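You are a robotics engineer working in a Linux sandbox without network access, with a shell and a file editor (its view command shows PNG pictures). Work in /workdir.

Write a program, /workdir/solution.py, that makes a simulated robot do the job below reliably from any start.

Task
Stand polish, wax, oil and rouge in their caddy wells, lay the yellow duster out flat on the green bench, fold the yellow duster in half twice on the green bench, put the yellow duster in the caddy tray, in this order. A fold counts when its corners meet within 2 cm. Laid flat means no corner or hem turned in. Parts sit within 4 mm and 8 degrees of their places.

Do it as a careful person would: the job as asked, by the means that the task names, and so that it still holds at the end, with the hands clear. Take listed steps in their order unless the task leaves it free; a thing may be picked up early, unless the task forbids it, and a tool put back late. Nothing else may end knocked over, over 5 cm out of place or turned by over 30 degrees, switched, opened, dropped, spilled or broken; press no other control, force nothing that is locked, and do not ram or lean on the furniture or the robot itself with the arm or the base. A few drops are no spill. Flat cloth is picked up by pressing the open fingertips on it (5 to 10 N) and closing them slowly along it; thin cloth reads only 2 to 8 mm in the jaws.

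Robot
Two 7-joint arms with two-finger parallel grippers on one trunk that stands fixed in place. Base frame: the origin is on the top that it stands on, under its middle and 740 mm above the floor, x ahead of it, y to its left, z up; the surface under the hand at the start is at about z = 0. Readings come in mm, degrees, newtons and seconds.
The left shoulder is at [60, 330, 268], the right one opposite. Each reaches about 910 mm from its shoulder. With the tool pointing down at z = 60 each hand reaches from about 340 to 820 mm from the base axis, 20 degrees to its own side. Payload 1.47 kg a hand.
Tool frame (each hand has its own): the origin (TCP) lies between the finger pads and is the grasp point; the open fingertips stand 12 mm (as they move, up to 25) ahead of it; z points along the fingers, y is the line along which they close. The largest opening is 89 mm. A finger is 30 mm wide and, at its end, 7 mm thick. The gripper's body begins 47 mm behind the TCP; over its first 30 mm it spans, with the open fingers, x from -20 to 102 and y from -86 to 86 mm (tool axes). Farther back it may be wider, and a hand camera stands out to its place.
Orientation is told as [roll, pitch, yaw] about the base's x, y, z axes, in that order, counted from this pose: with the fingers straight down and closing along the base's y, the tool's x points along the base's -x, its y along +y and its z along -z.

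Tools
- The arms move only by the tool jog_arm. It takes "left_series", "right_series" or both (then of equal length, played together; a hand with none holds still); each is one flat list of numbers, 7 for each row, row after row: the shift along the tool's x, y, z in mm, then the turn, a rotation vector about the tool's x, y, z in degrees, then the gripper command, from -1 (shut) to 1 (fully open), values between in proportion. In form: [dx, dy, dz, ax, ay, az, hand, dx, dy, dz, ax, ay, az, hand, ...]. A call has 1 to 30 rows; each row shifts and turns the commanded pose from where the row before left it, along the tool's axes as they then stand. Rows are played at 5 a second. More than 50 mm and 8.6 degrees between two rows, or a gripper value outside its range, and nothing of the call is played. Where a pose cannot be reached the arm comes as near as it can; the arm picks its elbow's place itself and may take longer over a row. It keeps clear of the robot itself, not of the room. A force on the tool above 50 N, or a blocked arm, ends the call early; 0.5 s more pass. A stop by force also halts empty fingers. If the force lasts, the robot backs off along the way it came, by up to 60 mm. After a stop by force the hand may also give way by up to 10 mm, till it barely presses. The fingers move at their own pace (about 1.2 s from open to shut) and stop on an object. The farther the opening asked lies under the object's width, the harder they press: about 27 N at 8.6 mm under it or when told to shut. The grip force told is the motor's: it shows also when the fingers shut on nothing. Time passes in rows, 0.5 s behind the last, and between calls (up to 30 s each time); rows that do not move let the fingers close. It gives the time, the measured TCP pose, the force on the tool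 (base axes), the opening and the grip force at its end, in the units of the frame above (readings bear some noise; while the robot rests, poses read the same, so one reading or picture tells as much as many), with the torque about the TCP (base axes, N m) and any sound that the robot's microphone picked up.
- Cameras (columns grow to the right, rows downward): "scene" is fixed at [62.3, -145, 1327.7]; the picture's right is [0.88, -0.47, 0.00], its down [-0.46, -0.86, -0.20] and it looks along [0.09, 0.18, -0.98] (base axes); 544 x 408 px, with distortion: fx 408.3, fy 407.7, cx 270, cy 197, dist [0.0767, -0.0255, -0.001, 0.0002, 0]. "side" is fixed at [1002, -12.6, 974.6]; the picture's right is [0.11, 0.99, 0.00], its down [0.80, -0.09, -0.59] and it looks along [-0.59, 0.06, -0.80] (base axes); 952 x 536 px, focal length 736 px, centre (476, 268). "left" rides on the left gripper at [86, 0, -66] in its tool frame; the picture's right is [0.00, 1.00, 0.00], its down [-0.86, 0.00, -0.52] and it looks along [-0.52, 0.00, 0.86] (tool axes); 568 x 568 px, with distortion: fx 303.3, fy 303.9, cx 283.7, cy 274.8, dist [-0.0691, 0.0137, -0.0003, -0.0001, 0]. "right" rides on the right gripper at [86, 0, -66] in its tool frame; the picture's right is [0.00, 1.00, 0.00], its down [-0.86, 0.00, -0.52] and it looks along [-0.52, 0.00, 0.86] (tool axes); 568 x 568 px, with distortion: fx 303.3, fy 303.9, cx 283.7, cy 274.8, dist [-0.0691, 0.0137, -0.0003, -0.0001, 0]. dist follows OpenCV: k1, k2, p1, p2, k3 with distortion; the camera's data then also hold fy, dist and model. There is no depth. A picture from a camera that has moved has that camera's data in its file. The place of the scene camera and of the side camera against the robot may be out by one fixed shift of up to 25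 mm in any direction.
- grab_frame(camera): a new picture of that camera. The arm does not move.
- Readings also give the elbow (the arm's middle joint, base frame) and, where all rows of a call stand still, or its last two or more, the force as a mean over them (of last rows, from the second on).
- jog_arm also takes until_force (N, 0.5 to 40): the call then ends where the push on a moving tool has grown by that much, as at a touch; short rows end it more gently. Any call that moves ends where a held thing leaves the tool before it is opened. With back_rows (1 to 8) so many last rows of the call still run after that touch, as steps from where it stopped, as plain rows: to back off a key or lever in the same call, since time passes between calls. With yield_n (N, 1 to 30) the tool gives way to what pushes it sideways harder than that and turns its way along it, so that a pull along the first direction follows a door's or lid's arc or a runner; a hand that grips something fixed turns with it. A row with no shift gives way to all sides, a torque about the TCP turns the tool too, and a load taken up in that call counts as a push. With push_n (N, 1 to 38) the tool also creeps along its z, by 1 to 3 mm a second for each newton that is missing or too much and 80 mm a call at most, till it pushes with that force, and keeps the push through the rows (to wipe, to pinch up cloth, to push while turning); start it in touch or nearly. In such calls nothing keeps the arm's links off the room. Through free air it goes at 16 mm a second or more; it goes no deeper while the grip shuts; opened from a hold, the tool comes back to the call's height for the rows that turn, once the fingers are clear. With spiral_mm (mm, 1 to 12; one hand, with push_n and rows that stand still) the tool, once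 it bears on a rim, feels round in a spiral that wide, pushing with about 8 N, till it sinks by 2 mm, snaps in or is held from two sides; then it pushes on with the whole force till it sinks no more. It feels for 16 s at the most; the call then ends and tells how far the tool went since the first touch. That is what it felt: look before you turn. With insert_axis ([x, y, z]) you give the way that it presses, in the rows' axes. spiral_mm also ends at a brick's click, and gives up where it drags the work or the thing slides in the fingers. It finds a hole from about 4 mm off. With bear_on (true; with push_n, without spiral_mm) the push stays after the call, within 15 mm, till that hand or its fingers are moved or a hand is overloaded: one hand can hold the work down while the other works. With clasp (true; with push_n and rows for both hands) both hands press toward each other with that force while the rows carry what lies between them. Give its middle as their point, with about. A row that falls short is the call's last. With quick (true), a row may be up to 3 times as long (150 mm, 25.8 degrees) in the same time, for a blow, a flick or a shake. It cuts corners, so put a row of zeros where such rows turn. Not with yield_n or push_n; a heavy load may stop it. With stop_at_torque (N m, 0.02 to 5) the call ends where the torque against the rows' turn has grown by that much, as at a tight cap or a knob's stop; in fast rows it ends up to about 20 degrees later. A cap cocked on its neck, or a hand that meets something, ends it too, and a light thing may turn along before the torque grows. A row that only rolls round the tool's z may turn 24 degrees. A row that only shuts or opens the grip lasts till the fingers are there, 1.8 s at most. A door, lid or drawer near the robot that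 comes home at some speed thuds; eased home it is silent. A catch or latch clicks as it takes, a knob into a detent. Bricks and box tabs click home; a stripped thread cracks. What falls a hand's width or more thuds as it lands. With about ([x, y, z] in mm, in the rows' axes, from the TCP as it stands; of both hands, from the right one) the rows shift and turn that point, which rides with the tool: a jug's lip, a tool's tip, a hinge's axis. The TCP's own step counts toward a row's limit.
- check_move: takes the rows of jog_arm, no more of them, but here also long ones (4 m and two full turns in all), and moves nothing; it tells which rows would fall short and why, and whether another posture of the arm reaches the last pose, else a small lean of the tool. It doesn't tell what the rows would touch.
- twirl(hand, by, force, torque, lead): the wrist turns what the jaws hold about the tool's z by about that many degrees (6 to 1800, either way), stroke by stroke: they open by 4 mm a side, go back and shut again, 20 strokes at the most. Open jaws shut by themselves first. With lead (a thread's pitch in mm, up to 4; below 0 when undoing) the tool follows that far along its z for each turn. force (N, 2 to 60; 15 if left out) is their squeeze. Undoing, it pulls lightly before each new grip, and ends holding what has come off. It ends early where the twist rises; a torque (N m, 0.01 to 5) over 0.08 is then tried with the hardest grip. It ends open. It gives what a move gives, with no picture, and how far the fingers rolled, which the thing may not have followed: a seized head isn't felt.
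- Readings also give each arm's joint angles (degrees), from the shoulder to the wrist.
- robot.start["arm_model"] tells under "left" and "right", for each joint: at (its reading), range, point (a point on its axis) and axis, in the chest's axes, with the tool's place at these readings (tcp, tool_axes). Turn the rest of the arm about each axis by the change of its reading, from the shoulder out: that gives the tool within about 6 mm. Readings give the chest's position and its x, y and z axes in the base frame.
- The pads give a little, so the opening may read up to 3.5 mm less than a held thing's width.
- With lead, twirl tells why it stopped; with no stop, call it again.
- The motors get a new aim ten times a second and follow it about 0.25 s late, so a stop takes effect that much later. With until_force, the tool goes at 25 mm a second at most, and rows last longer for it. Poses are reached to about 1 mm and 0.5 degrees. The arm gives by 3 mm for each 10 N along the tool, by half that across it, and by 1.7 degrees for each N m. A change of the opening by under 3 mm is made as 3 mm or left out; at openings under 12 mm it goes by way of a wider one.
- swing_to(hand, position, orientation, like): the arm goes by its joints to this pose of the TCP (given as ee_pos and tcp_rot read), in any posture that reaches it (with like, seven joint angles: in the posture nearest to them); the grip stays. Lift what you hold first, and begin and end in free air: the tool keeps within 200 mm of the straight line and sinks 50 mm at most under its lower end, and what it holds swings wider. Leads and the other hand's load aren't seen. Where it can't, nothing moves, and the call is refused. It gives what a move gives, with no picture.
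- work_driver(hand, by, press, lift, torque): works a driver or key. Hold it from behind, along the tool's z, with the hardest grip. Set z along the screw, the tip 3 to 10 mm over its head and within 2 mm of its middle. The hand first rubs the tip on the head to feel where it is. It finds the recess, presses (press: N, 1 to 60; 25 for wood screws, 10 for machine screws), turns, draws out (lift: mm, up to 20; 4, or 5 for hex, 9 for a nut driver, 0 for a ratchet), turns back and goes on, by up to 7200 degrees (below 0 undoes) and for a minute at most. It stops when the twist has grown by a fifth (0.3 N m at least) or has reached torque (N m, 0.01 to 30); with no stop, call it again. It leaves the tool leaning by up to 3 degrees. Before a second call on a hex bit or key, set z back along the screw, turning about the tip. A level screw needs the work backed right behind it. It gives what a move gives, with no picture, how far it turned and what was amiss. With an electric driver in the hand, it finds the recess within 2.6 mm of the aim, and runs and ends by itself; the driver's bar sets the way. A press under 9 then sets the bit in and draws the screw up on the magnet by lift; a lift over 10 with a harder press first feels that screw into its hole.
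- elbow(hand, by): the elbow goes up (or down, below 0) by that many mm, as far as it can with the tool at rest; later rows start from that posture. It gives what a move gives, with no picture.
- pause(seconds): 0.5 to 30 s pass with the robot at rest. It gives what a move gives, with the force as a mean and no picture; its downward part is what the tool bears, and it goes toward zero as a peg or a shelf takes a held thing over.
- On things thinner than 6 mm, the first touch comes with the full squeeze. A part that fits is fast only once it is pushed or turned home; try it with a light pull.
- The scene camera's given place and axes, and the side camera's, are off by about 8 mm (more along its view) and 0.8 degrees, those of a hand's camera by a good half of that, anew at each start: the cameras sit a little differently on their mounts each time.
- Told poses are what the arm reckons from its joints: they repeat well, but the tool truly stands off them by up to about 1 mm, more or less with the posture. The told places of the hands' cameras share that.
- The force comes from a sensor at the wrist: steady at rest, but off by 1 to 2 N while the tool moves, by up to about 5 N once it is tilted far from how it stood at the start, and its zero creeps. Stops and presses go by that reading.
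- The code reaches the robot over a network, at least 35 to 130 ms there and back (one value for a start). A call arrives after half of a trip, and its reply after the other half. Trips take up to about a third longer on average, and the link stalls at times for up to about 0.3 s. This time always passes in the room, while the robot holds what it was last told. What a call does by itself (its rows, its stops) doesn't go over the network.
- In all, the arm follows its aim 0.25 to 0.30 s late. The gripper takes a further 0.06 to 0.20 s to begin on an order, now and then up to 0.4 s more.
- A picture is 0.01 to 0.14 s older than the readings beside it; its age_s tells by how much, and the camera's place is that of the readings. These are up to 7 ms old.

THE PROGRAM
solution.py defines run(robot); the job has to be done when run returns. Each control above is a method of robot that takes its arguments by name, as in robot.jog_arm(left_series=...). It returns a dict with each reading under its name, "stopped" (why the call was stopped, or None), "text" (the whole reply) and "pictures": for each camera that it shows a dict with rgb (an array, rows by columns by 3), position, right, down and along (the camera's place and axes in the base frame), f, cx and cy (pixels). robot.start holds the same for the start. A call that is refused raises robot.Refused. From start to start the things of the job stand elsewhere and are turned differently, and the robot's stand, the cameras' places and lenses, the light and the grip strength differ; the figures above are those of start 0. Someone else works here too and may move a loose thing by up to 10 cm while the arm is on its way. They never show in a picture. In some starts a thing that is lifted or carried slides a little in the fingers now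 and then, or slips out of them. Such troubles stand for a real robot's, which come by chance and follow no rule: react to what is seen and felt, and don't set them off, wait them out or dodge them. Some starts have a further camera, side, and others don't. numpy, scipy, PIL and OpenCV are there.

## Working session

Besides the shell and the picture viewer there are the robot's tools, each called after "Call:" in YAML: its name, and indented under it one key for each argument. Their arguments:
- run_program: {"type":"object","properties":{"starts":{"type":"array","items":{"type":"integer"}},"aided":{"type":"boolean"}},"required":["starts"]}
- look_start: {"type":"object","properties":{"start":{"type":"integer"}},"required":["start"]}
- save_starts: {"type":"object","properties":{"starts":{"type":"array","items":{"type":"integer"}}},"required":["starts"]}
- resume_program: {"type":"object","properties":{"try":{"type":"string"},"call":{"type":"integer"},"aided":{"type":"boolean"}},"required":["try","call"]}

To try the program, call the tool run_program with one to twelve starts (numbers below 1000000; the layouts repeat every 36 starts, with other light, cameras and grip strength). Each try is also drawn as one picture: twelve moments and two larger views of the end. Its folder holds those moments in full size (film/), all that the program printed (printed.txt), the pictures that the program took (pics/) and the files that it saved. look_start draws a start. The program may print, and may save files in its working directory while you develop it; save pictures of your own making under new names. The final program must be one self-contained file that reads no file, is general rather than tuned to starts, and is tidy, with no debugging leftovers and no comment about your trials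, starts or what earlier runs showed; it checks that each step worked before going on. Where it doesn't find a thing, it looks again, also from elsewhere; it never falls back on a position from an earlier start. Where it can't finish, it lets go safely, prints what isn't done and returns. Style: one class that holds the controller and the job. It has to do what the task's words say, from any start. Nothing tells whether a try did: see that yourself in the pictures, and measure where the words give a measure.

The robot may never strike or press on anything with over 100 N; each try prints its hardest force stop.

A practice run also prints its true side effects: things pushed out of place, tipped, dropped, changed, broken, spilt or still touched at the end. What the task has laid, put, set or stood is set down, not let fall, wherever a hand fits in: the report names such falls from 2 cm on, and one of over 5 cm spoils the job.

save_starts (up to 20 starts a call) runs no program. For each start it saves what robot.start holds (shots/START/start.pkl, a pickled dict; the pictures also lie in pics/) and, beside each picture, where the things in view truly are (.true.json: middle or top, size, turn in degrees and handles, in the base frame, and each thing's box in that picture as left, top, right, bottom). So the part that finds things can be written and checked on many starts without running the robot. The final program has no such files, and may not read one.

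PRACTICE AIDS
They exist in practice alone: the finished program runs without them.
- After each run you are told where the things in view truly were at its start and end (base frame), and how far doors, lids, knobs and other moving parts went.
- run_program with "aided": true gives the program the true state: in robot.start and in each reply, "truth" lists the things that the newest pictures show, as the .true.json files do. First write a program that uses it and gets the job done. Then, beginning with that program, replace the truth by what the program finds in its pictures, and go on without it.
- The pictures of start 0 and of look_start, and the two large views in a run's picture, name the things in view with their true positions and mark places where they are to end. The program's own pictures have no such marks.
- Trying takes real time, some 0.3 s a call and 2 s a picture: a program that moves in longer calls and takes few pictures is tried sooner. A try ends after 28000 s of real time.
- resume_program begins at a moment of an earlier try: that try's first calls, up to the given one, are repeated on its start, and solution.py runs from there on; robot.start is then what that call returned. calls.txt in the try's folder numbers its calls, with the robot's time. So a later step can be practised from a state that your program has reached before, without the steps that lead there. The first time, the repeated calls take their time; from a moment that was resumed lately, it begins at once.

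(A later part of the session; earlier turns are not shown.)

```bash
cd /workdir/src; cat a_head.py b_motion.py
```

```text
"""Fill the polishing caddy, then spread the duster, fold it twice and lay it in the tray.

Lengths are in mm and angles in degrees, in the robot's base frame.
"""
import cv2
import numpy as np
from scipy.spatial.transform import Rotation

HANDS = ("left", "right")
SIDE_OF = {"left": 1, "right": -1}
SHOULDER = {"left": np.array([60.0, 330.0, 268.0]), "right": np.array([60.0, -330.0, 268.0])}
UPPER_ARM, FOREARM, WRIST_BACK, WRIST_ASIDE = 297.7, 351.2, 247.0, 76.0
REACH = 120.0, 636.0        # from the shoulder to the wrist
ELBOW_LEAN = 120.0          # an upper arm that leans farther back comes near the wall
OPEN = 88.7
FINGERTIP = 25.0            # ahead of the TCP, with the jaws nearly shut
CAMERA = np.array([86.0, 0.0, -66.0])
FINGER_ROW = 340            # the hand camera sees its own fingers below this row
DOWN = np.diag([-1.0, 1.0, -1.0])
UP = np.array([0.0, 0.0, 1.0])

# The caddy in its own frame: the wells lie along y at the low end of x.
CADDY_HALF, CADDY_TOP, CADDY_FLOOR = np.array([142.0, 112.0]), 41.0, 14.0
TRAY, TRAY_HALF = np.array([29.0, 0.0]), np.array([107.0, 106.0])
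WELLS = {name: np.array([-109.0, y]) for name, y in (("polish", -85), ("wax", -23), ("oil", 29), ("rouge", 84))}

# Each part by its width in the jaws, the height of the grip over its foot, the paints that it is known
# by with their heights, and its profile from the foot up: (height, radius, paint up to there).
PLAIN, BLUE, RED, GREEN, ORANGE, BLACK, WHITE = range(7)
PARTS = {
    "polish": dict(width=38, grip=57, keys=[(BLUE, 46), (RED, 91)], profile=[
        (0, 19, PLAIN), (27, 19, PLAIN), (66, 19, BLUE), (80, 9, PLAIN), (84, 11, PLAIN), (95, 11, RED), (95, 0, RED)]),
    "wax": dict(width=48, grip=52, keys=[(GREEN, 49)], profile=[
        (0, 23.7, PLAIN), (18, 23.7, PLAIN), (43.5, 23.7, WHITE), (44, 24.2, GREEN), (50, 24.2, GREEN), (50, 0, GREEN)]),
    "oil": dict(width=20, grip=55, keys=[(ORANGE, 41), (BLACK, 64)], profile=[
        (0, 10, PLAIN), (30, 10, WHITE), (52, 10, ORANGE), (58, 10, PLAIN), (66, 5.5, BLACK), (73, 5.5, BLACK),
        (74, 2.8, PLAIN), (88, 1.6, PLAIN), (88, 0, PLAIN)]),
    "rouge": dict(width=24, grip=61, keys=[(RED, 35)], profile=[
        (0, 11, RED), (1, 11.8, RED), (69, 11.8, RED), (70, 11, RED), (70, 0, RED)]),
}
BENCH_COLOUR = np.array([60.0, 88.0, 76.0])

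DUSTER = 330.0              # length of a hem
BITE = 44.0                 # opening from which cloth is pinched
MAP_X, MAP_Y = (100, 700), (-480, 280)


class Hitch(Exception):
    """A step did not go as planned and has to be tried again."""


def rot(vector):
    return Rotation.from_rotvec(np.asarray(vector, float), degrees=True).as_matrix()


def unit(vector):
    vector = np.asarray(vector, float)
    return vector / np.maximum(np.linalg.norm(vector, axis=-1, keepdims=True), 1e-9)


def heading(vector):
    return np.degrees(np.arctan2(vector[1], vector[0]))


def toward(angle):
    return np.array([np.cos(np.radians(angle)), np.sin(np.radians(angle))])


def across(vector):
    """The plane vector turned a quarter turn to the left."""
    return np.asarray(vector) @ [[0.0, 1.0], [-1.0, 0.0]]


def ramp(value, low, high):
    return np.clip((value - low) / (high - low), 0, 1)


def tool(yaw, lean=(0.0, 0.0)):
    """Fingers down, the camera facing yaw; lean swings the fingertips toward +x and +y."""
    return rot([lean[1], -lean[0], 0]) @ rot([0, 0, yaw]) @ DOWN


class CaddyJob:
    """The controller of both arms and the job that they do."""

    def __init__(self, robot):
        self.robot = robot
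        self.now = dict(robot.start)
        self.grip = {hand: OPEN for hand in HANDS}
        self.mount = np.zeros(6)        # shift and turn of the left camera from its told place
        self.balance = None             # gains that give the bench its known colour
        self.meshes = {name: self.mesh(name) for name in PARTS}
        self.caddy = None               # x, y and turn
        self.spot = None                # middle of the clear part of the bench

    # ---------------------------------------------------------------- arms

    def call(self, name, **arguments):
        try:
            reply = getattr(self.robot, name)(**arguments)
        except self.robot.Refused as refusal:
            raise Hitch(f"{name} was refused: {refusal}") from None
        self.now.update(reply)
        return reply

    def persist(self, step, *arguments, tries=3):
        """Do a step, beginning it anew after a hitch."""
        for _ in range(tries - 1):
            try:
                return step(*arguments)
            except Hitch as hitch:
                self.note("AGAIN", step.__name__, hitch)
                continue
        return step(*arguments)

    def pos(self, hand):
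        return np.array(self.now[hand + "_ee_pos"], float)

    def ori(self, hand):
        return Rotation.from_euler("xyz", self.now[hand + "_tcp_rot"], degrees=True).as_matrix() @ DOWN

    def force(self, hand):
        return np.array(self.now[hand + "_wrist_force"], float)

    def opening(self, hand):
        return self.now[hand + "_opening"]

    @staticmethod
    def split(axes):
        """An orientation as the swing of the fingers out of the vertical and the yaw."""
        pivot = np.cross(axes[:, 2], UP)
        swing = unit(pivot) * np.degrees(np.arctan2(np.linalg.norm(pivot), -axes[2, 2]))
        return swing, heading((rot(-swing) @ axes @ DOWN)[:, 0])

    @staticmethod
    def arm_shape(hand, point, axes):
        """Azimuth of the arm's plane, angle of the upper arm in it, and distance to the wrist."""
        wrist = point - WRIST_BACK * axes[:, 2] - SHOULDER[hand]
        out = unit(wrist * [1, 1, 0])
        wrist = wrist + WRIST_ASIDE * unit(np.cross(axes[:, 2], np.cross(out, UP)))
        reach = np.linalg.norm(wrist)
        bend = np.arccos(np.clip((UPPER_ARM**2 + reach**2 - FOREARM**2) / (2 * UPPER_ARM * reach), -1, 1))
        return heading(out), np.degrees(bend + np.arctan2(wrist[2], wrist @ out)), reach

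    def elbow_lean(self, hand, point, axes):
        """How far back the upper arm may lean; the arm does not always turn fully to the side."""
        wrist = point - WRIST_BACK * axes[:, 2]
        return self.arm_shape(hand, point - [0, 0.4 * (wrist[1] - SHOULDER[hand][1]), 0], axes)[1]

    def can_reach(self, hand, point, axes):
        point = np.asarray(point, float)
        return self.elbow_lean(hand, point, axes) < ELBOW_LEAN + 3 and REACH[0] < self.arm_shape(hand, point, axes)[2] < REACH[1]

    def off_wall(self, hand, point, axes):
        """The point, moved out from the shoulder until the elbow keeps clear of the wall."""
        point = np.array(point, float)
        out = unit((point - SHOULDER[hand]) * [1, 0.4, 0])
        while self.elbow_lean(hand, point, axes) > ELBOW_LEAN:
            point += 2 * out
        return point

    def roll_at(self, hand, point, axes):
        """About what the last joint reads at this pose."""
        turn = self.split(axes)[1] - self.arm_shape(hand, point, axes)[0]
        return SIDE_OF[hand] * (turn % 360 - 180)

    def leg(self, hand, start, end):
        """The poses between two poses, as a function of the share of the way gone."""
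        (swing0, yaw0), (swing1, yaw1) = self.split(start[1]), self.split(end[1])
        rolls = [SIDE_OF[hand] * self.roll_at(hand, *pose) for pose in (start, end)]
        if np.allclose(start[0], self.pos(hand)):
            rolls[0] += 360 * round((SIDE_OF[hand] * self.now[hand + "_joint angles"][6] - rolls[0]) / 360) * (abs(rolls[0]) > 120)
        azimuth, most = self.arm_shape(hand, *start)[0], max(155, *np.abs(rolls))
        turn = rolls[1] - rolls[0] + self.arm_shape(hand, *end)[0] - azimuth
        slack = [np.linalg.norm(self.off_wall(hand, *pose) - pose[0]) for pose in (start, end)]

        def pose_at(share):
            point, swing = start[0] + share * (end[0] - start[0]), rot(swing0 + share * (swing1 - swing0))
            roll = rolls[0] + share * turn - self.arm_shape(hand, point, swing @ DOWN)[0] + azimuth
            axes = swing @ rot([0, 0, yaw0 + share * turn + np.clip(roll, -most, most) - roll]) @ DOWN
            push = self.off_wall(hand, point, axes) - point
            needed = np.linalg.norm(push) - np.interp(share, (0, 1), slack)
            return point + unit(push) * max(needed, 0), axes

        return pose_at, np.linalg.norm(end[0] - start[0]), np.hypot(turn, np.linalg.norm(swing1 - swing0))

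    def rows_for(self, paths, step):
        """Rows for jog_arm, and where they end.

        A path is a list of (point, axes, opening, least number of rows); None keeps what there is.
        """
        state = {hand: (self.pos(hand), self.ori(hand), self.grip[hand]) for hand in paths}
        rows = {hand: [] for hand in paths}
        for stage in zip(*paths.values()):
            legs, count = {}, 1
            for hand, waypoint in zip(paths, stage):
                *goal, least = (*waypoint, None, None, None)[:4]
                goal = [old if new is None else np.asarray(new, float) for old, new in zip(state[hand], goal)]
                pose_at, length, angle = self.leg(hand, state[hand][:2], goal[:2])
                count = max(count, least or 1, int(np.ceil(length / step)), int(np.ceil(angle / 7.5)))
                legs[hand] = pose_at, state[hand][2] if least else goal[2], goal[2]
                state[hand] = goal
            while True:
                shares = np.linspace(0, 1, count + 1)
                poses = {hand: [pose_at(share) for share in shares] for hand, (pose_at, _, _) in legs.items()}
                if all(np.linalg.norm(b[0] - a[0]) < 49 and np.trace(a[1].T @ b[1]) > 1 + 2 * np.cos(np.radians(8.4))
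                       for way in poses.values() for a, b in zip(way, way[1:])):
                    break
                count += 1
            for hand, way in poses.items():
                for (p0, r0), (p1, r1), width in zip(way, way[1:], np.interp(shares[1:], (0, 1), legs[hand][1:])):
                    turn = Rotation.from_matrix(r0.T @ r1).as_rotvec(degrees=True)
                    rows[hand].append([*(r0.T @ (p1 - p0)), *turn, np.clip(2 * width / OPEN - 1, -1, 1)])
        return rows, state

    def move(self, paths, step=40.0, **options):
        """Play the paths together. With options, returns why the call stopped, if it did."""
        rows, ends = self.rows_for(paths, step)
        for first in range(0, len(next(iter(rows.values()))), 30):
            series = {hand + "_series": np.ravel(rows[hand][first:first + 30]).tolist() for hand in paths}
            stopped = self.call("jog_arm", **series, **options)["stopped"]
            if stopped:
                break
        if stopped and "left the tool" in stopped:
            raise Hitch(stopped)
        if stopped and (not options or "limit" in stopped or "blocked" in stopped):
            raise Hitch(stopped)
        for hand, (point, _, width) in ends.items():
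            self.grip[hand] = float(width)
            if not options and np.linalg.norm(self.pos(hand) - point) > 12:
                raise Hitch(f"the {hand} hand fell short")
        return stopped

    def go(self, hand, *waypoints, **options):
        return self.move({hand: waypoints}, **options)

    def straighten(self, hand):
        """Bring the elbow back over the line from the shoulder to the wrist."""
        azimuth = self.arm_shape(hand, self.pos(hand), self.ori(hand))[0]
        if abs(self.now[hand + "_joint angles"][0] + SIDE_OF[hand] * azimuth) > 30:
            self.call("elbow", hand=hand, by=150)

    @staticmethod
    def viewpoint(eye, target, yaw):
        """Tool pose that puts the camera at eye, the part of its picture above the fingers on target."""
        along = unit(np.subtract(target, eye))
        right = np.r_[across(toward(yaw)), 0]
        right = unit(right - along * (right @ along))
        axes = np.column_stack([np.cross(right, along), right, along]) @ rot([0, 12, 0])
        return eye - axes @ CAMERA, axes

    def park(self, hand):
        point = [370, 330, 300] if hand == "left" else [370, -430, 260]
        return point, tool(180), OPEN
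```

```bash
cd /workdir/src; cat c_vision.py
```

```text
    # ---------------------------------------------------------------- pictures

    def picture(self):
        view = self.call("grab_frame", camera="left")["pictures"]["left"]
        return self.develop(dict(view, opening=self.opening("left")))

    def develop(self, view):
        image = cv2.GaussianBlur(view["rgb"].astype(np.float32), (0, 0), 0.7)
        if self.balance is None:
            upper = image[:FINGER_ROW].reshape(-1, 3)
            bench = upper[(upper[:, 1] > 1.12 * upper[:, 0]) & (upper[:, 1] > 0.97 * upper[:, 2])]
            self.balance = (BENCH_COLOUR / np.median(bench, 0)).astype(np.float32)
        image *= self.balance
        return dict(view, image=image, **{f"paint {k}": share for k, share in enumerate(self.paints(image[:FINGER_ROW]))})

    def camera(self, view, mount=None):
        mount = self.mount if mount is None else mount
        axes = np.column_stack([view["right"], view["down"], view["along"]])
        return view["position"] + axes @ mount[:3], axes @ rot(mount[3:])

    def project(self, view, points, mount=None):
        eye, axes = self.camera(view, mount)
        local = (points - eye) @ axes
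        x, y = (np.clip(local[..., k] / np.maximum(local[..., 2], 1), -1.6, 1.6) for k in (0, 1))
        k1, k2, p1, p2, k3 = view.get("dist", [0] * 5)
        r = x * x + y * y
        gain = 1 + r * (k1 + r * (k2 + r * k3))
        column = view["f"] * (x * gain + 2 * p1 * x * y + p2 * (r + 2 * x * x)) + view["cx"]
        row = view.get("fy", view["f"]) * (y * gain + p1 * (r + 2 * y * y) + 2 * p2 * x * y) + view["cy"]
        return np.stack([column, row], -1)

    @staticmethod
    def sample(image, pixels):
        pixels = pixels.astype(np.float32)
        return cv2.remap(image, pixels[..., 0], pixels[..., 1], cv2.INTER_LINEAR)

    @staticmethod
    def in_sight(view, pixels):
        """Which pixels lie in the picture and off the fingers."""
        rows, columns = view["image"].shape[:2]
        between = (np.abs(pixels[:, 0] - view["cx"]) < 1.4 * view["opening"] + 25) & (pixels[:, 1] < rows - 45)
        return np.all(pixels > 5, 1) & (pixels[:, 0] < columns - 6) & ((pixels[:, 1] < FINGER_ROW) | between)

    def colours_at(self, view, places, height, layer="image"):
        points = np.concatenate([places, np.full(places.shape[:-1] + (1,), height)], -1)
        return self.sample(view[layer], self.project(view, points))

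    def plan_view(self, view, xs, ys, height, layer="image"):
        """The picture laid onto a level plane; rows follow xs and columns ys."""
        return self.colours_at(view, np.stack(np.meshgrid(xs, ys, indexing="ij"), -1), height, layer)

    # ---------------------------------------------------------------- seeing the duster

    @staticmethod
    def yellowness(colours):
        red, green, blue = np.moveaxis(colours, -1, 0)
        return (np.minimum(red, 1.1 * green) - blue - 1.2 * np.maximum(red - 1.3 * green, 0)) / (colours.max(-1) + 12)

    def outline(self, view, height=1.5, xs=np.arange(*MAP_X), ys=np.arange(*MAP_Y)):
        """The duster's outline, anticlockwise in steps of 2 mm, or None."""
        colours = self.plan_view(view, xs, ys, height)
        yellow = self.yellowness(colours)
        if np.sum(yellow > 0.45) < 2000:
            return None
        level = np.median(yellow[yellow > 0.45])
        core = cv2.morphologyEx((yellow > 0.8 * level).astype(np.uint8), cv2.MORPH_OPEN, np.ones((5, 5), np.uint8))
        mask = ((yellow > 0.55 * level) & (cv2.dilate(core, np.ones((21, 21), np.uint8)) > 0)).astype(np.uint8)
        mask = cv2.morphologyEx(mask, cv2.MORPH_OPEN, np.ones((3, 3), np.uint8))
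        mask = cv2.morphologyEx(mask, cv2.MORPH_CLOSE, np.ones((5, 5), np.uint8))
        contours = cv2.findContours(mask, cv2.RETR_EXTERNAL, cv2.CHAIN_APPROX_NONE)[0]
        if not contours or max(map(cv2.contourArea, contours)) < 2000:
            return None
        ring = max(contours, key=cv2.contourArea)[:, 0, ::-1] + np.array([xs[0], ys[0]], float)
        if cv2.contourArea(ring.astype(np.float32), True) < 0:
            ring = ring[::-1]
        ring = np.mean([np.roll(ring, shift, 0) for shift in range(-2, 3)], 0)
        run = np.r_[0, np.cumsum(np.linalg.norm(np.roll(ring, -1, 0) - ring, axis=1))]
        return np.column_stack([np.interp(np.arange(0, run[-1], 2.0), run[:-1], ring[:, k]) for k in (0, 1)])

    @staticmethod
    def bends(ring, span):
        """Inner angle at each point of the outline, between the points so many steps away."""
        ahead, behind = np.roll(ring, -span, 0) - ring, np.roll(ring, span, 0) - ring
        return np.degrees(np.arctan2(np.sum(across(ahead) * behind, 1), np.sum(ahead * behind, 1))) % 360

    def tips(self, view, ring):
        """Where the outline sticks out, each place with the odds that it is a corner lying free."""
        inward = across(unit(np.roll(ring, -2, 0) - np.roll(ring, 2, 0)))
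        depths = np.array([-30.0, -7, 3, 8, 14, 20])[:, None]
        light = np.log(self.colours_at(view, ring[:, None] + inward[:, None] * depths, 1.5)[..., 1] + 1)
        near, far = self.bends(ring, 6), self.bends(ring, 16)
        bend, count, found = (near + far) / 2, len(ring), []
        for i in np.flatnonzero(bend < 150):
            if np.argmin(bend[np.arange(i - 10, i + 11) % count]) != 10:
                continue
            hems = light[np.r_[i - 22:i - 4, i + 5:i + 23] % count]
            shadow, ripple = np.clip(hems[:, 0] - hems[:, 1], 0, 0.4).mean(), hems[:, 2:].std()
            doubt = 0.07 * abs(near[i] - 100) + 0.02 * abs(far[i] - 93) + 7 * (shadow + ripple) - 2.4
            edges = [unit(ring[(i + 22 * way) % count] - ring[(i + 3 * way) % count]) for way in (1, -1)]
            found.append(dict(index=i, place=ring[i], edges=edges, odds=1 / (1 + np.exp(doubt))))
        return found

    @staticmethod
    def quadrangle(ring):
        """The four corners, anticlockwise, at which the outline's sides meet, and how far it strays."""
        box = cv2.boxPoints(cv2.minAreaRect(ring.astype(np.float32))).astype(float)
        marks = np.sort([np.argmin(np.linalg.norm(ring - corner, axis=1)) for corner in box])
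        sides = [np.roll(ring, -a, 0)[:(b - a) % len(ring)] for a, b in zip(marks, np.roll(marks, -1))]
        if min(map(len, sides)) < 40:
            return box, np.inf, np.inf
        corners, blunt = [], 0.0
        for before, after in zip(sides[-1:] + sides[:-1], sides):
            parts = before[-34:-6], after[6:34]
            normals = [np.linalg.svd(part - part.mean(0))[2][1] for part in parts]
            if abs(normals[0] @ normals[1]) > 0.7:
                return box, np.inf, np.inf
            corners.append(np.linalg.solve(normals, [n @ part.mean(0) for n, part in zip(normals, parts)]))
            blunt = max(blunt, np.linalg.norm(ring - corners[-1], axis=1).min())
        corners = np.array(corners)
        wavy = max(np.abs((side - a) @ across(unit(b - a))).max()
                   for side, a, b in zip(sides, corners, np.roll(corners, -1, 0)))
        return corners, blunt, wavy

    # ---------------------------------------------------------------- seeing the caddy

    @staticmethod
    def caddy_edges():
        """Points on the edges of the caddy's top face, and the normals that point onto that face."""
        points, normals = [], []

        def frame(low, high, counts, sense):
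            for axis in (0, 1):
                for level, way in ((low[axis], sense), (high[axis], -sense)):
                    for share in (np.arange(counts[axis]) + 0.5) / counts[axis]:
                        point = np.add(low, share * np.subtract(high, low))
                        point[axis] = level
                        points.append(point)
                        normals.append(way * np.eye(2)[axis])

        frame(-CADDY_HALF, CADDY_HALF, (24, 28), 1)
        frame(TRAY - TRAY_HALF, TRAY + TRAY_HALF, (24, 20), -1)
        frame(WELLS["rouge"] - [13, 19], WELLS["rouge"] + [13, 19], (5, 4), -1)
        for name, radius, count in (("polish", 20, 28), ("wax", 25, 32), ("oil", 11, 16)):
            for angle in np.arange(count) * 360 / count:
                points.append(WELLS[name] + radius * toward(angle))
                normals.append(toward(angle))
        return np.array(points), np.array(normals)

    @staticmethod
    def on_caddy(caddy, places, height=CADDY_TOP):
        level = np.asarray(places, float) @ rot([0, 0, caddy[2]])[:2, :2].T + caddy[:2]
        return np.concatenate([level, np.full(level.shape[:-1] + (1,), height)], -1)

    def seek(self, view, pixels, normals, reach, contrast):
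        """The edge on each normal, near where the whole figure fits best within reach.

        contrast rates the colours inside and outside of an edge.
        """
        steps = np.arange(-reach - 1, reach + 1.01, 0.5)
        colours = self.sample(view["image"], pixels[:, None] + steps[None, :, None] * normals[:, None])
        rating, steps = np.maximum(contrast(colours[:, 4:], colours[:, :-4]), 0), steps[2:-2]
        shifts = np.mgrid[-reach:reach + 1, -reach:reach + 1].reshape(2, -1)
        along = normals @ shifts[:, np.hypot(*shifts) <= reach]
        common = along[:, np.argmax(np.take_along_axis(rating, np.rint(2 * (along + reach)).astype(int), 1).sum(0))]
        best = np.clip(np.argmax(rating * np.exp(-((steps - common[:, None]) / (2 + reach / 2)) ** 2), 1), 1, len(steps) - 2)
        before, peak, after = (rating[np.arange(len(best)), best + k] for k in (-1, 0, 1))
        offset = steps[best] + 0.25 * np.clip((before - after) / np.minimum(before - 2 * peak + after, -1e-6), -2, 2)
        return pixels + offset[:, None] * normals, peak

    @staticmethod
    def settle(misfit, values, weights, prior, spread, scale):
        """Robust Gauss-Newton steps on the values, held to the prior within the spread."""
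        for _ in range(3):
            errors = misfit(values)
            slopes = np.column_stack([(misfit(values + 0.05 * e) - errors) / 0.05 for e in np.eye(len(values))])
            trust = weights / (1 + (errors / scale) ** 2) ** 2
            values = values - np.linalg.solve(slopes.T @ (trust[:, None] * slopes) + np.diag(spread ** -2.0),
                                              slopes.T @ (trust * errors) + (values - prior) / spread**2)
        return values, misfit(values)

    def fit_caddy(self, views, caddy, calibrate=False, reaches=(14, 8, 5, 3, 2, 2), turn=30):
        """The caddy's pose, the camera's mount, and the share of its walls' edges in sight that were found."""
        points, normals = self.caddy_edges()
        values = np.r_[caddy, self.mount]
        prior = np.r_[caddy, np.zeros(6) if calibrate else self.mount]
        spread = np.r_[100, 100, turn, [8, 8, 8, 1.2, 1.2, 1.2] if calibrate else [1e-3] * 6]

        def pixels(view, values, shift=0.0):
            return self.project(view, self.on_caddy(values, points + shift), values[3:])

        def wood(inner, outer):
            warm = inner[..., 0] > 1.15 * inner[..., 2]
            return (inner - outer) @ [1, 0.3, -0.7] / (inner[..., 0].max(1, keepdims=True) + 20) * warm

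        def misfit(values):
            return np.concatenate([np.sum((pixels(view, values)[seen] - at) * normal, 1) for view, seen, normal, at, _ in found])

        for reach in reaches:
            found = []
            for view in views:
                here = pixels(view, values)
                normal = across(unit(pixels(view, values, across(normals)) - here))
                normal *= np.sign(np.sum(normal * (pixels(view, values, normals) - here), 1))[:, None]
                seen = self.in_sight(view, here)
                if seen.sum() > 20:
                    found.append((view, seen, normal[seen], *self.seek(view, here[seen], normal[seen], reach, wood)))
            if not found:
                return caddy, self.mount, 0.0
            weights = np.concatenate([ramp(rating, 0, 0.1) ** 2 for *_, rating in found])
            values, errors = self.settle(misfit, values, weights, prior, spread, reach / 2)
        rims = np.all(np.abs(points - [WELLS["oil"][0], 0]) < [27, CADDY_HALF[1] - 2], 1)
        walls = np.concatenate([~rims[seen] & (at[:, 1] < FINGER_ROW) for _, seen, _, at, _ in found])
        return values[:3], values[3:], np.sum(walls * weights * (np.abs(errors) < 0.4 * reaches[-1])) / max(walls.sum(), 15)

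    def find_caddy(self, view):
        """The rough pose of the patch of wood that is most like the caddy in size, or None."""
        xs, ys = np.arange(120, 640, 2), np.arange(-100, 700, 2)
        red, green, blue = np.moveaxis(self.plan_view(view, xs, ys, CADDY_TOP - 8), -1, 0)
        wood = ((red > green) & (red < 1.35 * green) & (blue > 0.56 * green) & (blue < 0.82 * green)).astype(np.uint8)
        wood = cv2.morphologyEx(wood, cv2.MORPH_CLOSE, np.ones((5, 5), np.uint8))
        wood = cv2.morphologyEx(wood, cv2.MORPH_OPEN, np.ones((7, 7), np.uint8))
        for contour in cv2.findContours(wood, cv2.RETR_EXTERNAL, cv2.CHAIN_APPROX_NONE)[0]:
            box = 2 * cv2.boxPoints(cv2.minAreaRect(contour))[:, ::-1] + [xs[0], ys[0]]
            sides = sorted((box[1] - box[0], box[2] - box[1]), key=np.linalg.norm, reverse=True)
            if np.abs(np.linalg.norm(sides, axis=1) - 2 * CADDY_HALF).max() < 45:
                return np.array([*box.mean(0), (heading(sides[0]) + 90) % 180 - 90])
        return None
```

```bash
cd /workdir/src; cat e_cloth.py; cat dev.py; cat x4.py; cat x5.py; cat x6.py
```

```text
    # ---------------------------------------------------------------- handling cloth

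    def look_at_duster(self):
        """A picture from above the clear part of the bench, and the duster's outline in it."""
        x, y = self.spot
        for eye, target in (([x - 15, y + 100], [x - 15, y]), ([x - 15, 230], [x - 15, 230]), ([x - 60, y + 60], [x - 100, y - 200])):
            self.move({"left": [(*self.viewpoint([*eye, 560], [*target, 0], 180), OPEN)], "right": [self.park("right")]})
            view = self.picture()
            for hand in HANDS:
                self.straighten(hand)
            ring = self.outline(view)
            if ring is not None:
                return view, ring
        raise Hitch("the duster is nowhere to be seen")

    def can_pinch(self, hand, place, yaw, width=BITE):
        point = np.array([*place, FINGERTIP + 2])
        turn = yaw - self.arm_shape(hand, point, tool(yaw))[0]
        fingers = place + np.outer([-1, 1], across(toward(yaw))) * (width / 2 + 4)
        on_board = fingers[:, 1].max() + 15 * abs(toward(yaw)[1]) > self.board_edge - 6
        clear = fingers[:, 1].min() > self.board_edge + 20 or not on_board
        return (self.can_reach(hand, point, tool(yaw)) and 15 < turn < 345 and clear and fingers[:, 0].max() < self.brink - 2
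                and -385 < place[1] < self.caddy[1] - CADDY_HALF[1] - 50)

    def press(self, grips, width, push):
        """Press the fingertips on the cloth; grips are (place, yaw)."""
        self.move({hand: [(self.off_wall(hand, [*place, 130], tool(yaw)), tool(yaw), width), ([*place, 65],), ([*place, 47],)]
                   for hand, (place, yaw) in grips.items()})
        self.move({hand: [([*place, FINGERTIP + 5],)] for hand, (place, _) in grips.items()}, step=4, until_force=6)
        self.move({hand: [(None, None, None, 3)] for hand in grips}, push_n=push)

    def pinch(self, grips, width=BITE, push=8, shift=(0, 0)):
        """Press the open fingertips on the cloth, shut them and lift a little."""
        self.press(grips, width, push)
        if self.move({hand: [(self.pos(hand) + [*shift, 0], None, 0, 6), (None, None, None, 3)] for hand in grips}, push_n=push):
            self.move({hand: [(None, None, 0, 5)] for hand in grips}, push_n=push)
        self.note("pinched", [(hand, self.pos(hand), self.force(hand), self.opening(hand)) for hand in grips])
        self.move({hand: [(self.pos(hand) + 35 * UP,)] for hand in grips}, yield_n=30)
        self.check_hold(grips)

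    def check_hold(self, hands):
        if min(self.opening(hand) for hand in hands) < 1.2:
            raise Hitch("a hand does not hold the duster")

    def let_go(self):
        """Set down whatever cloth a hand has, and take both hands up."""
        for hand in HANDS:
            if self.grip[hand] < BITE and self.opening(hand) > 0.5:
                x, y, z = self.pos(hand)
                down = self.off_wall(hand, [min(x, self.brink - 80), y, FINGERTIP + 20], self.ori(hand))
                if z > 150:
                    self.go(hand, ([*down[:2], 150],))
                self.go(hand, (down,), step=5, until_force=6)
        self.move({hand: [(None, None, BITE + 10, 3),
                          (self.off_wall(hand, [*self.pos(hand)[:2], max(self.pos(hand)[2], 160)], self.ori(hand)),)]
                   for hand in HANDS})

    def carry(self, stages, twist, step=25.0):
        """Move the hands as the ends of a bar.

        A stage is (middle, heading from the right hand to the left, gap, leans, opening, rows);
        twist is each hand's yaw against the bar.
        """
        paths = {hand: [] for hand in HANDS}
        for stage in stages:
            middle, angle, gap, leans, width, rows = (*stage, None, None, None)[:6]
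            for hand, lean in zip(HANDS, leans or ((0, 0), (0, 0))):
                point = middle + np.r_[toward(angle), 0] * SIDE_OF[hand] * gap / 2
                paths[hand].append((point, tool(angle + twist[hand], lean), width, rows))
        self.move(paths, step=step)

    def bar(self):
        span = self.pos("left") - self.pos("right")
        return (self.pos("left") + self.pos("right")) / 2, heading(span), np.linalg.norm(span)

    def swing_bar(self, middle, angle, gap, twist):
        """Take the hands to another place and heading without their coming nearer to each other."""
        start, turn, _ = self.bar()
        stages = []
        for share in np.linspace(0, 1, 2 + int(abs(angle - turn) // 20))[1:]:
            point, now = start + share * (middle - start), turn + share * (angle - turn)
            for hand in HANDS:
                end = point + np.r_[toward(now), 0] * SIDE_OF[hand] * gap / 2
                point += self.off_wall(hand, end, tool(now + twist[hand])) - end
            stages.append((point, now, gap))
        self.carry(stages, twist, step=35)

    # ---------------------------------------------------------------- laying it flat

    @staticmethod
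    def corner_grip(ring, tip, partner):
        """The place nearest to a tip where both fingers, closing across the line to the partner, stand on cloth."""
        along = unit(partner - tip)
        contour, best = ring.astype(np.float32), None
        for ahead in range(14, 54, 4):
            for aside in range(-40, 41, 4):
                place = tip + ahead * along + aside * across(along)
                depth = min(cv2.pointPolygonTest(contour, tuple(map(float, place + way * (BITE / 2 + 3) * across(along))), True)
                            for way in (-1, 1))
                cost = ahead + 0.7 * abs(aside) + 3 * max(4 - depth, 0)
                if best is None or cost < best[0]:
                    best = cost, place
        return best[1]

    def twist_for(self, places):
        """Yaws against the bar with which both hands can pinch at these places, or None."""
        span = places["left"] - places["right"]
        for twist, least in (((180, 0), 150), ((0, 0), 190), ((180, 180), 190), ((0, 180), 270)):
            twist = dict(zip(HANDS, twist))
            if np.linalg.norm(span) > least and all(
                    self.can_pinch(hand, places[hand], heading(span) + twist[hand]) for hand in HANDS):
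                return twist
        return None

    def best_pair(self, ring, tips, used, rng):
        """Where to pinch the two tips most likely to be the ends of one hem, and the twist; or None."""
        pairs = []
        for left in tips:
            for right in tips:
                span = left["place"] - right["place"]
                chord, angle = np.linalg.norm(span), heading(span)
                if chord < 185 or not 15 < angle < 160:
                    continue
                steps = (left["index"] - right["index"]) % len(ring)
                way = 2.0 * min(steps, len(ring) - steps)
                straight = np.exp(-(((way - chord) / 30) ** 2))
                stale = sum(weight * (np.linalg.norm(tip["place"] - place) < 70) for tip in (left, right) for place, weight in used)
                pairs.append((left["odds"] + right["odds"] + straight * (0.5 + 1.5 * np.exp(-(((way - DUSTER) / 14) ** 2)))
                              - 0.9 * (chord > DUSTER + 20) - stale + rng.uniform(0, 0.2), left["place"], right["place"]))
        self.note("tips", [(t["place"], round(t["odds"], 2)) for t in tips])
        for worth, left, right in sorted(pairs, key=lambda pair: -pair[0]):
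            places = {"left": self.corner_grip(ring, left, right), "right": self.corner_grip(ring, right, left)}
            twist = self.twist_for(places)
            if twist:
                self.note("pair", worth, places, twist)
                return places, twist
        return None

    def draw_out(self, ring, tips, rng):
        """Hang the duster from one tip and trail it across the bench."""
        x, y = self.spot
        for tip in sorted(tips, key=lambda tip: -tip["odds"] - rng.uniform(0, 0.2)):
            inward = unit(sum(tip["edges"]))
            place, yaw = tip["place"] + inward * BITE / 2, heading(inward) % 180 + 90
            hands = [hand for hand in HANDS[::-1] if self.can_pinch(hand, place, yaw)]
            if hands:
                break
        else:
            raise Hitch("no part of the duster can be reached")
        hand, other = hands[0], HANDS[hands[0] == "left"]
        self.note("draw out", hand, place)
        self.move({other: [self.park(other)]})
        self.pinch({hand: (place, yaw)})
        start, end = ([x - 20, -300], [x - 20, y + 140]) if hand == "right" else ([x - 20, y + 160], [x - 20, y - 120])
        self.go(hand, (self.off_wall(hand, [*place, 200], tool(yaw)),), ([*start, 470], tool(180)), step=35)
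        self.check_hold([hand])
        self.go(hand, ([*np.add(start, end) / 2, 200],), ([*end, FINGERTIP + 10],), (None, None, BITE + 10, 4), ([*end, 150],), step=25)

    def spread_once(self, ring, places, twist):
        """Hang the duster taut between the hands and trail it outward; returns where they let go."""
        span = places["left"] - places["right"]
        depth = np.abs((ring - places["left"]) @ across(unit(span))).max()
        cover = cv2.contourArea(ring.astype(np.float32)) / DUSTER**2
        self.pinch({hand: (places[hand], heading(span) + twist[hand]) for hand in HANDS})
        x, y = self.spot
        self.swing_bar(np.array([x - 30, y, 370]), 90, max(self.bar()[2] - 10, 150), twist)
        self.check_hold(HANDS)
        gap = self.bar()[2]
        self.move({hand: [(self.pos(hand) + [0, SIDE_OF[hand] * max(380 - gap, 2) / 2, 0],)] for hand in HANDS}, step=5, until_force=2.5)
        self.check_hold(HANDS)
        gap = self.bar()[2] - 6
        over = cover > 0.72 and depth > 240 and 255 < gap < 330
        self.note("stretched", gap, "cover", 100 * cover, "depth", depth, "over", over, [self.opening(h) for h in HANDS])
        y = max(y, gap / 2 - 252)
        start, end = (x - 165, self.brink + 22) if over else (x - 195, self.brink - 35)
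        back, ahead = ((-35, 0),) * 2, ((15, 0),) * 2
        self.carry([([start, y, 350], 90, gap, back), ([start, y, 345], 90, gap, back, None, 4)], twist, step=35)
        self.carry([([start + 105, y, 290], 90, gap, ((-15, 0),) * 2), ([end - 70, y, 75], 90, gap, ahead), ([end, y, 38], 90, gap, ahead)], twist)
        self.check_hold(HANDS)
        self.snap("side", "trailed")
        self.carry([([end + 18, y, 40], 90, gap, ahead, 36, 4), ([end + 18, y, 40], 90, gap, ahead, None, 2),
                    ([end + 30, y, 80], 90, gap, ahead), ([end, y, 150], 90, gap, ahead)], twist)
        return [np.array([end + 15, y + side * (gap / 2 + 15)]) for side in (1, -1)]

    def haul_in(self, ring):
        """Slide a duster that hangs over the bench's edge back onto it; False if it does not hang over."""
        over = ring[ring[:, 0] > self.brink - 3]
        if len(over) < 60:
            return False
        places = {}
        for hand, y in (("left", over[:, 1].max() - 40), ("right", over[:, 1].min() + 40)):
            places[hand] = np.array([ring[np.abs(ring[:, 1] - y) < 15, 0].min() + 25, y])
        nearest = min(place[0] for place in places.values())
        twist = self.twist_for(places)
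        shift = np.array([self.brink - 12 - DUSTER - (nearest - 25), self.spot[1] - np.mean([place[1] for place in places.values()])])
        if not twist or shift[0] > -15:
            return False
        shift[0] = max(shift[0], -130)
        angle = heading(places["left"] - places["right"])
        self.note("haul", places, shift)
        self.press({hand: (places[hand], angle + twist[hand]) for hand in HANDS}, 14, 5)
        self.move({hand: [(self.pos(hand) + [*shift, 0],), (None, None, None, 2)] for hand in HANDS}, step=12, push_n=5)
        self.move({hand: [(self.pos(hand) + 40 * UP,)] for hand in HANDS}, yield_n=30)
        return True

    def lies_flat(self, ring):
        corners, blunt, wavy = self.quadrangle(ring)
        sides = np.linalg.norm(corners - np.roll(corners, 1, 0), axis=1)
        cover = cv2.contourArea(ring.astype(np.float32)) / DUSTER**2
        self.note("flat?", corners, sides, "blunt", blunt, "wavy", wavy, "cover", 100 * cover)
        return cover > 0.975 and sides.min() > DUSTER - 10 and blunt < 7 and wavy < 12

    def spread(self, rng, rounds=16):
        used = []
        for _ in range(rounds):
            self.mark("look")
            view, ring = self.look_at_duster()
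            try:
                if not self.lies_flat(ring) and self.haul_in(ring):
                    self.mark("hauled")
                    view, ring = self.look_at_duster()
                if self.lies_flat(ring):
                    return ring
                tips = self.tips(view, ring)
                pair = self.best_pair(ring, tips, used, rng)
                if pair:
                    used = used + [(place, 0.5) for place in pair[0].values()]
                    used = [(place, 0.5) for place in self.spread_once(ring, *pair)]
                else:
                    self.draw_out(ring, tips, rng)
                    used = []
            except Hitch as hitch:
                self.note("HITCH", hitch)
                self.let_go()
        raise Hitch("the duster would not lie flat")

    # ---------------------------------------------------------------- folding it

    @staticmethod
    def midline(corners, direction):
        """Ends of the outline's middle line that runs most nearly along direction: (left, right)."""
        middles = (corners + np.roll(corners, -1, 0)) / 2
        k = np.argmax((middles - np.roll(middles, 2, 0)) @ direction)
        return middles[k], middles[k - 2]

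    def trail(self, start, way, angle, gap, twist, length, leans, run=80, slide=60, low=33):
        """Lay what hangs from the hands down from start along way, and let go."""
        top = length + FINGERTIP + 14
        stages = [(0, top, None), (0, top, 4), (run, top - run / 2.2, None), (length + slide - 30, low + 17, None), (length + slide, low, None)]
        self.carry([(start + way * ahead + UP * z, angle, gap, leans, None, rows) for ahead, z, rows in stages], twist, step=18)
        self.check_hold(HANDS)
        end = start + way * (length + slide + 10)
        self.carry([(end + UP * (low + 5), angle, gap, leans, 40, 4), (end + UP * (low + 5), angle, gap, leans, None, 2),
                    (end + UP * 75, angle, gap, leans), (end + UP * 130, angle, gap, leans)], twist)

    def fold_once(self, corners):
        ends = self.midline(corners, toward(0))
        line, twist, leans = unit(ends[0] - ends[1]), {"left": 180, "right": 180}, ((8, -20), (-12, -20))
        self.pinch({hand: (end - SIDE_OF[hand] * 12 * line, heading(line) + 180) for hand, end in zip(HANDS, ends)}, 50)
        middle, _, gap = self.bar()
        x, y = self.spot
        self.carry([([x, middle[1], 200], 0, gap, leans), ([x, y - 85, 200], 0, gap, leans)], twist)
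        self.trail(np.array([x, y - 85, 0]), np.array([0, 1.0, 0]), 0, gap, twist, 140, leans)

    def fold_again(self, corners, width=60, push=20, bias=0.0):
        ends = self.midline(corners, toward(90))
        line, twist, leans = unit(ends[0] - ends[1]), {"left": 180, "right": 0}, ((-20, 0),) * 2
        self.pinch({hand: (end - SIDE_OF[hand] * 13 * line + across(line) * bias, heading(line) + twist[hand])
                    for hand, end in zip(HANDS, ends)}, width, push)
        self.snap("right", "lifted")
        middle, _, gap = self.bar()
        self.carry([([middle[0], middle[1], 200], 90, gap), ([290, middle[1], 200], 90, gap, leans)], twist)
        self.snap("side", "hung")
        self.trail(np.array([290, middle[1], 0]), np.array([1.0, 0, 0]), 90, gap, twist, 165 - width / 2, leans, low=35)

    def stow(self, corners, width=56, inset=4, push=22, draw=1.0):
        far = np.argmax((corners + np.roll(corners, -1, 0))[:, 0])
        ends = corners[(far + 1) % 4], corners[far]
        line, twist, leans = unit(ends[0] - ends[1]), {"left": 180, "right": 0}, ((-15, 0), (0, 22))
        inward = across(line)
        self.pinch({hand: (end - SIDE_OF[hand] * 14 * line + inward * (inset + width / 2), heading(line) + twist[hand])
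                    for hand, end in zip(HANDS, ends)}, width, push, inward * draw * width / 2)
        self.snap("right", "lifted")
        middle, angle, gap = self.bar()
        start = self.on_caddy(self.caddy, TRAY - [91, 0], CADDY_FLOOR)
        self.carry([([middle[0] - 70, middle[1], 140], angle, gap), ([390, middle[1], 290], 90, gap),
                    ([390, start[1], 290], 90, gap, leans), (start + 216 * UP, 90, gap, leans)], twist)
        self.snap("side", "hung")
        self.trail(start, np.r_[toward(self.caddy[2]), 0], 90 + self.caddy[2], gap, twist, 165 - width - inset, leans, run=44, slide=25, low=39)


import time, pickle, json
class Dev(CaddyJob):
    def __init__(self, robot):
        super().__init__(robot); self.n = 0; self.t0 = time.time(); self.tag = ""
        for h in HANDS:
            o = self.opening(h); self.grip[h] = OPEN if o > 80 else 0 if o < 15 else o
    def call(self, name, **kw):
        r = super().call(name, **kw); self.n += 1
        if name == "grab_frame":
            cam = kw["camera"]; d = dict(r["pictures"][cam])
            d.update(tag=self.tag, cam=cam, truth=r.get("truth"), n=self.n, mount=self.mount, caddy=self.caddy, spot=self.spot, now={k: v for k, v in self.now.items() if k.startswith(("left", "right"))})
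            d["rgb"] = cv2.imencode(".png", d["rgb"][..., ::-1])[1].tobytes()
            pickle.dump(d, open("p%03d_%s_%s.pkl" % (self.n, cam, self.tag), "wb"))
        elif name != "check_move":
            print(self.n, r["t"], name, r["stopped"], *[(self.now[h + "_ee_pos"], self.now[h + "_joint angles"], self.now[h + "_elbow"], self.now[h + "_opening"], self.now[h + "_wrist_force"]) for h in HANDS], file=open("moves.txt", "a"))
            for h in HANDS:
                if r[h + "_elbow"][0] < -100: self.note("ELBOW", h, r[h + "_elbow"], self.pos(h))
        return r
    def note(self, *a):
        f = lambda x: np.round(x, 1).tolist() if isinstance(x, (np.ndarray, float, np.floating)) else [f(y) for y in x] if isinstance(x, (list, tuple)) else {k: f(v) for k, v in x.items()} if isinstance(x, dict) else x
        print("[%d %.0fs %.0fr]" % (self.n, self.now["t"], time.time() - self.t0), *[f(x) for x in a], file=open("log.txt", "a"))
    def mark(self, tag): self.tag = tag
    def tr(self, name):
        for t in self.now.get("truth") or []:
            if name in t["name"]: return t
    def snap(self, cam, tag):
        self.tag = tag
        try: self.call("grab_frame", camera=cam)
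        except Hitch: return
        t = self.tr("duster")
        if t: self.note("snap", tag, np.array(t["own_corners"]).astype(int), t["top_z"], t["lies_open"])
class X(Dev):
    def picture(self):
        v = Dev.picture(self); t = self.tr("duster")
        if t:
            c = np.array(t["own_corners"]); self.note("TRUE", self.tag, c.astype(int), t["top_z"], 100 * t["lies_open"], "max", np.linalg.norm(c - c[:, None], axis=2).max())
        return v
def run(robot):
    j = X(robot); j.rng = rng = np.random.default_rng(int(robot.start["pictures"]["left"]["rgb"].sum()))
    cad = np.r_[j.tr("polishing caddy")["centre"][:2], 0.0]
    j.straighten("left")
    views = []; j.mark("survey")
    for eye, target, yaw in (([340, 210, 500], [370, 210, 0], 20), ([400, 110, 400], [390, 260, 0], 100), ([470, 330, 400], [380, 300, 0], 200)):
        j.move({"left": [j.viewpoint(eye, target, yaw)], "right": [j.park("right")]}); views.append(j.picture())
    j.caddy, j.mount, q = j.fit_caddy(views, cad, True)
    j.note("caddy", j.caddy, cad, j.mount, q)
    j.brink = 595.0; j.board_edge = cad[1] - 231
    j.spot = np.array([j.brink - 12 - DUSTER / 2, j.board_edge - DUSTER / 2 - 35])
    try:
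        ring = j.spread(rng, 8)
        j.fold_once(j.quadrangle(ring)[0])
        j.mark("fold1"); view, ring = j.look_at_duster(); j.note("quad", j.quadrangle(ring))
        a = dict(width=float(rng.choice([46, 60])), push=float(rng.choice([20, 28]))); j.note("FOLD2", a)
        j.fold_again(j.quadrangle(ring)[0], **a)
        j.mark("fold2"); view, ring = j.look_at_duster(); j.note("quad", j.quadrangle(ring))
        a = dict(width=float(rng.choice([50, 60])), inset=float(rng.choice([4, 10])), draw=float(rng.choice([0.5, 1.0]))); j.note("STOW", a)
        j.stow(j.quadrangle(ring)[0], **a)
        j.move({"left": [(*j.viewpoint([480, cad[1], 380], [430, cad[1], 0], 180), OPEN)], "right": [([400, -50, 250], tool(120))]})
        j.mark("stowed"); j.picture()
    except Hitch as e:
        j.note("FAILED", e)
class X(Dev):
    def picture(self):
        v = Dev.picture(self); t = self.tr("duster")
        if t:
            c = np.array(t["own_corners"]); self.note("TRUE", self.tag, c.astype(int), t["top_z"], 100 * t["lies_open"], "max", np.linalg.norm(c - c[:, None], axis=2).max())
        return v
    def elb(self):
        for h in HANDS:
            a = self.now[h + "_joint angles"], self.now[h + "_elbow"], self.pos(h), self.now["t"]
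            r = self.call("elbow", hand=h, by=150)
            self.note("elbow", h, a, "->", self.now[h + "_joint angles"], self.now[h + "_elbow"], self.pos(h), r["text"][:160])
def run(robot):
    j = X(robot); j.caddy = np.array([400, 351, 0.0]); j.brink = 595.0; j.board_edge = 120
    j.mount = np.array([0.302, -1.859, 1.28, -0.152, 0.128, -0.012]); j.spot = np.array([418.0, -80])
    j.mark("look"); view, ring = j.look_at_duster(); c = j.quadrangle(ring)[0]
    far = np.argmax((c + np.roll(c, -1, 0))[:, 0]); mid = c.mean(0)
    for stroke in (0, 14):
        for pair in ((c[(far + 1) % 4], c[far]), (c[(far + 2) % 4], c[(far + 3) % 4])):
            at = {h: p + unit(mid - p) * (18 + stroke) for h, p in zip(HANDS, pair)}
            if stroke == 0:
                j.move({h: [(j.off_wall(h, [*at[h], 130], tool(180 if h == "left" else 90)), tool(180 if h == "left" else 90), 14)] for h in HANDS}); j.elb()
            j.press({h: (at[h], 180) for h in HANDS}, 14, 6)
            j.move({h: [(j.pos(h) - np.r_[unit(mid - at[h]), 0] * stroke, None, None, 6)] for h in HANDS}, push_n=6 if stroke == 0 else 2)
            j.move({h: [(j.pos(h) + 40 * UP,)] for h in HANDS}, yield_n=30)
        j.mark("ironed"); view, ring = j.look_at_duster(); c = j.quadrangle(ring)[0]
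        far = np.argmax((c + np.roll(c, -1, 0))[:, 0]); mid = c.mean(0)
FULL = dict(polish='brass polish bottle', wax='wax tin', oil='small oil bottle', rouge='red rouge bar')
class X(Dev):
    def picture(self):
        v = Dev.picture(self); key = self.tag.split("_")[0]
        t = self.tr(FULL[key]) if key in FULL else None
        if t: self.note("TRUE", self.tag, t["centre"], t["yaw"], t["tilt"])
        return v
def run(robot):
    j = X(robot); rng = np.random.default_rng(1)
    try: j.note("MISSING", j.fill_wells(rng))
    except Hitch as e: j.note("FAILED", e)
```

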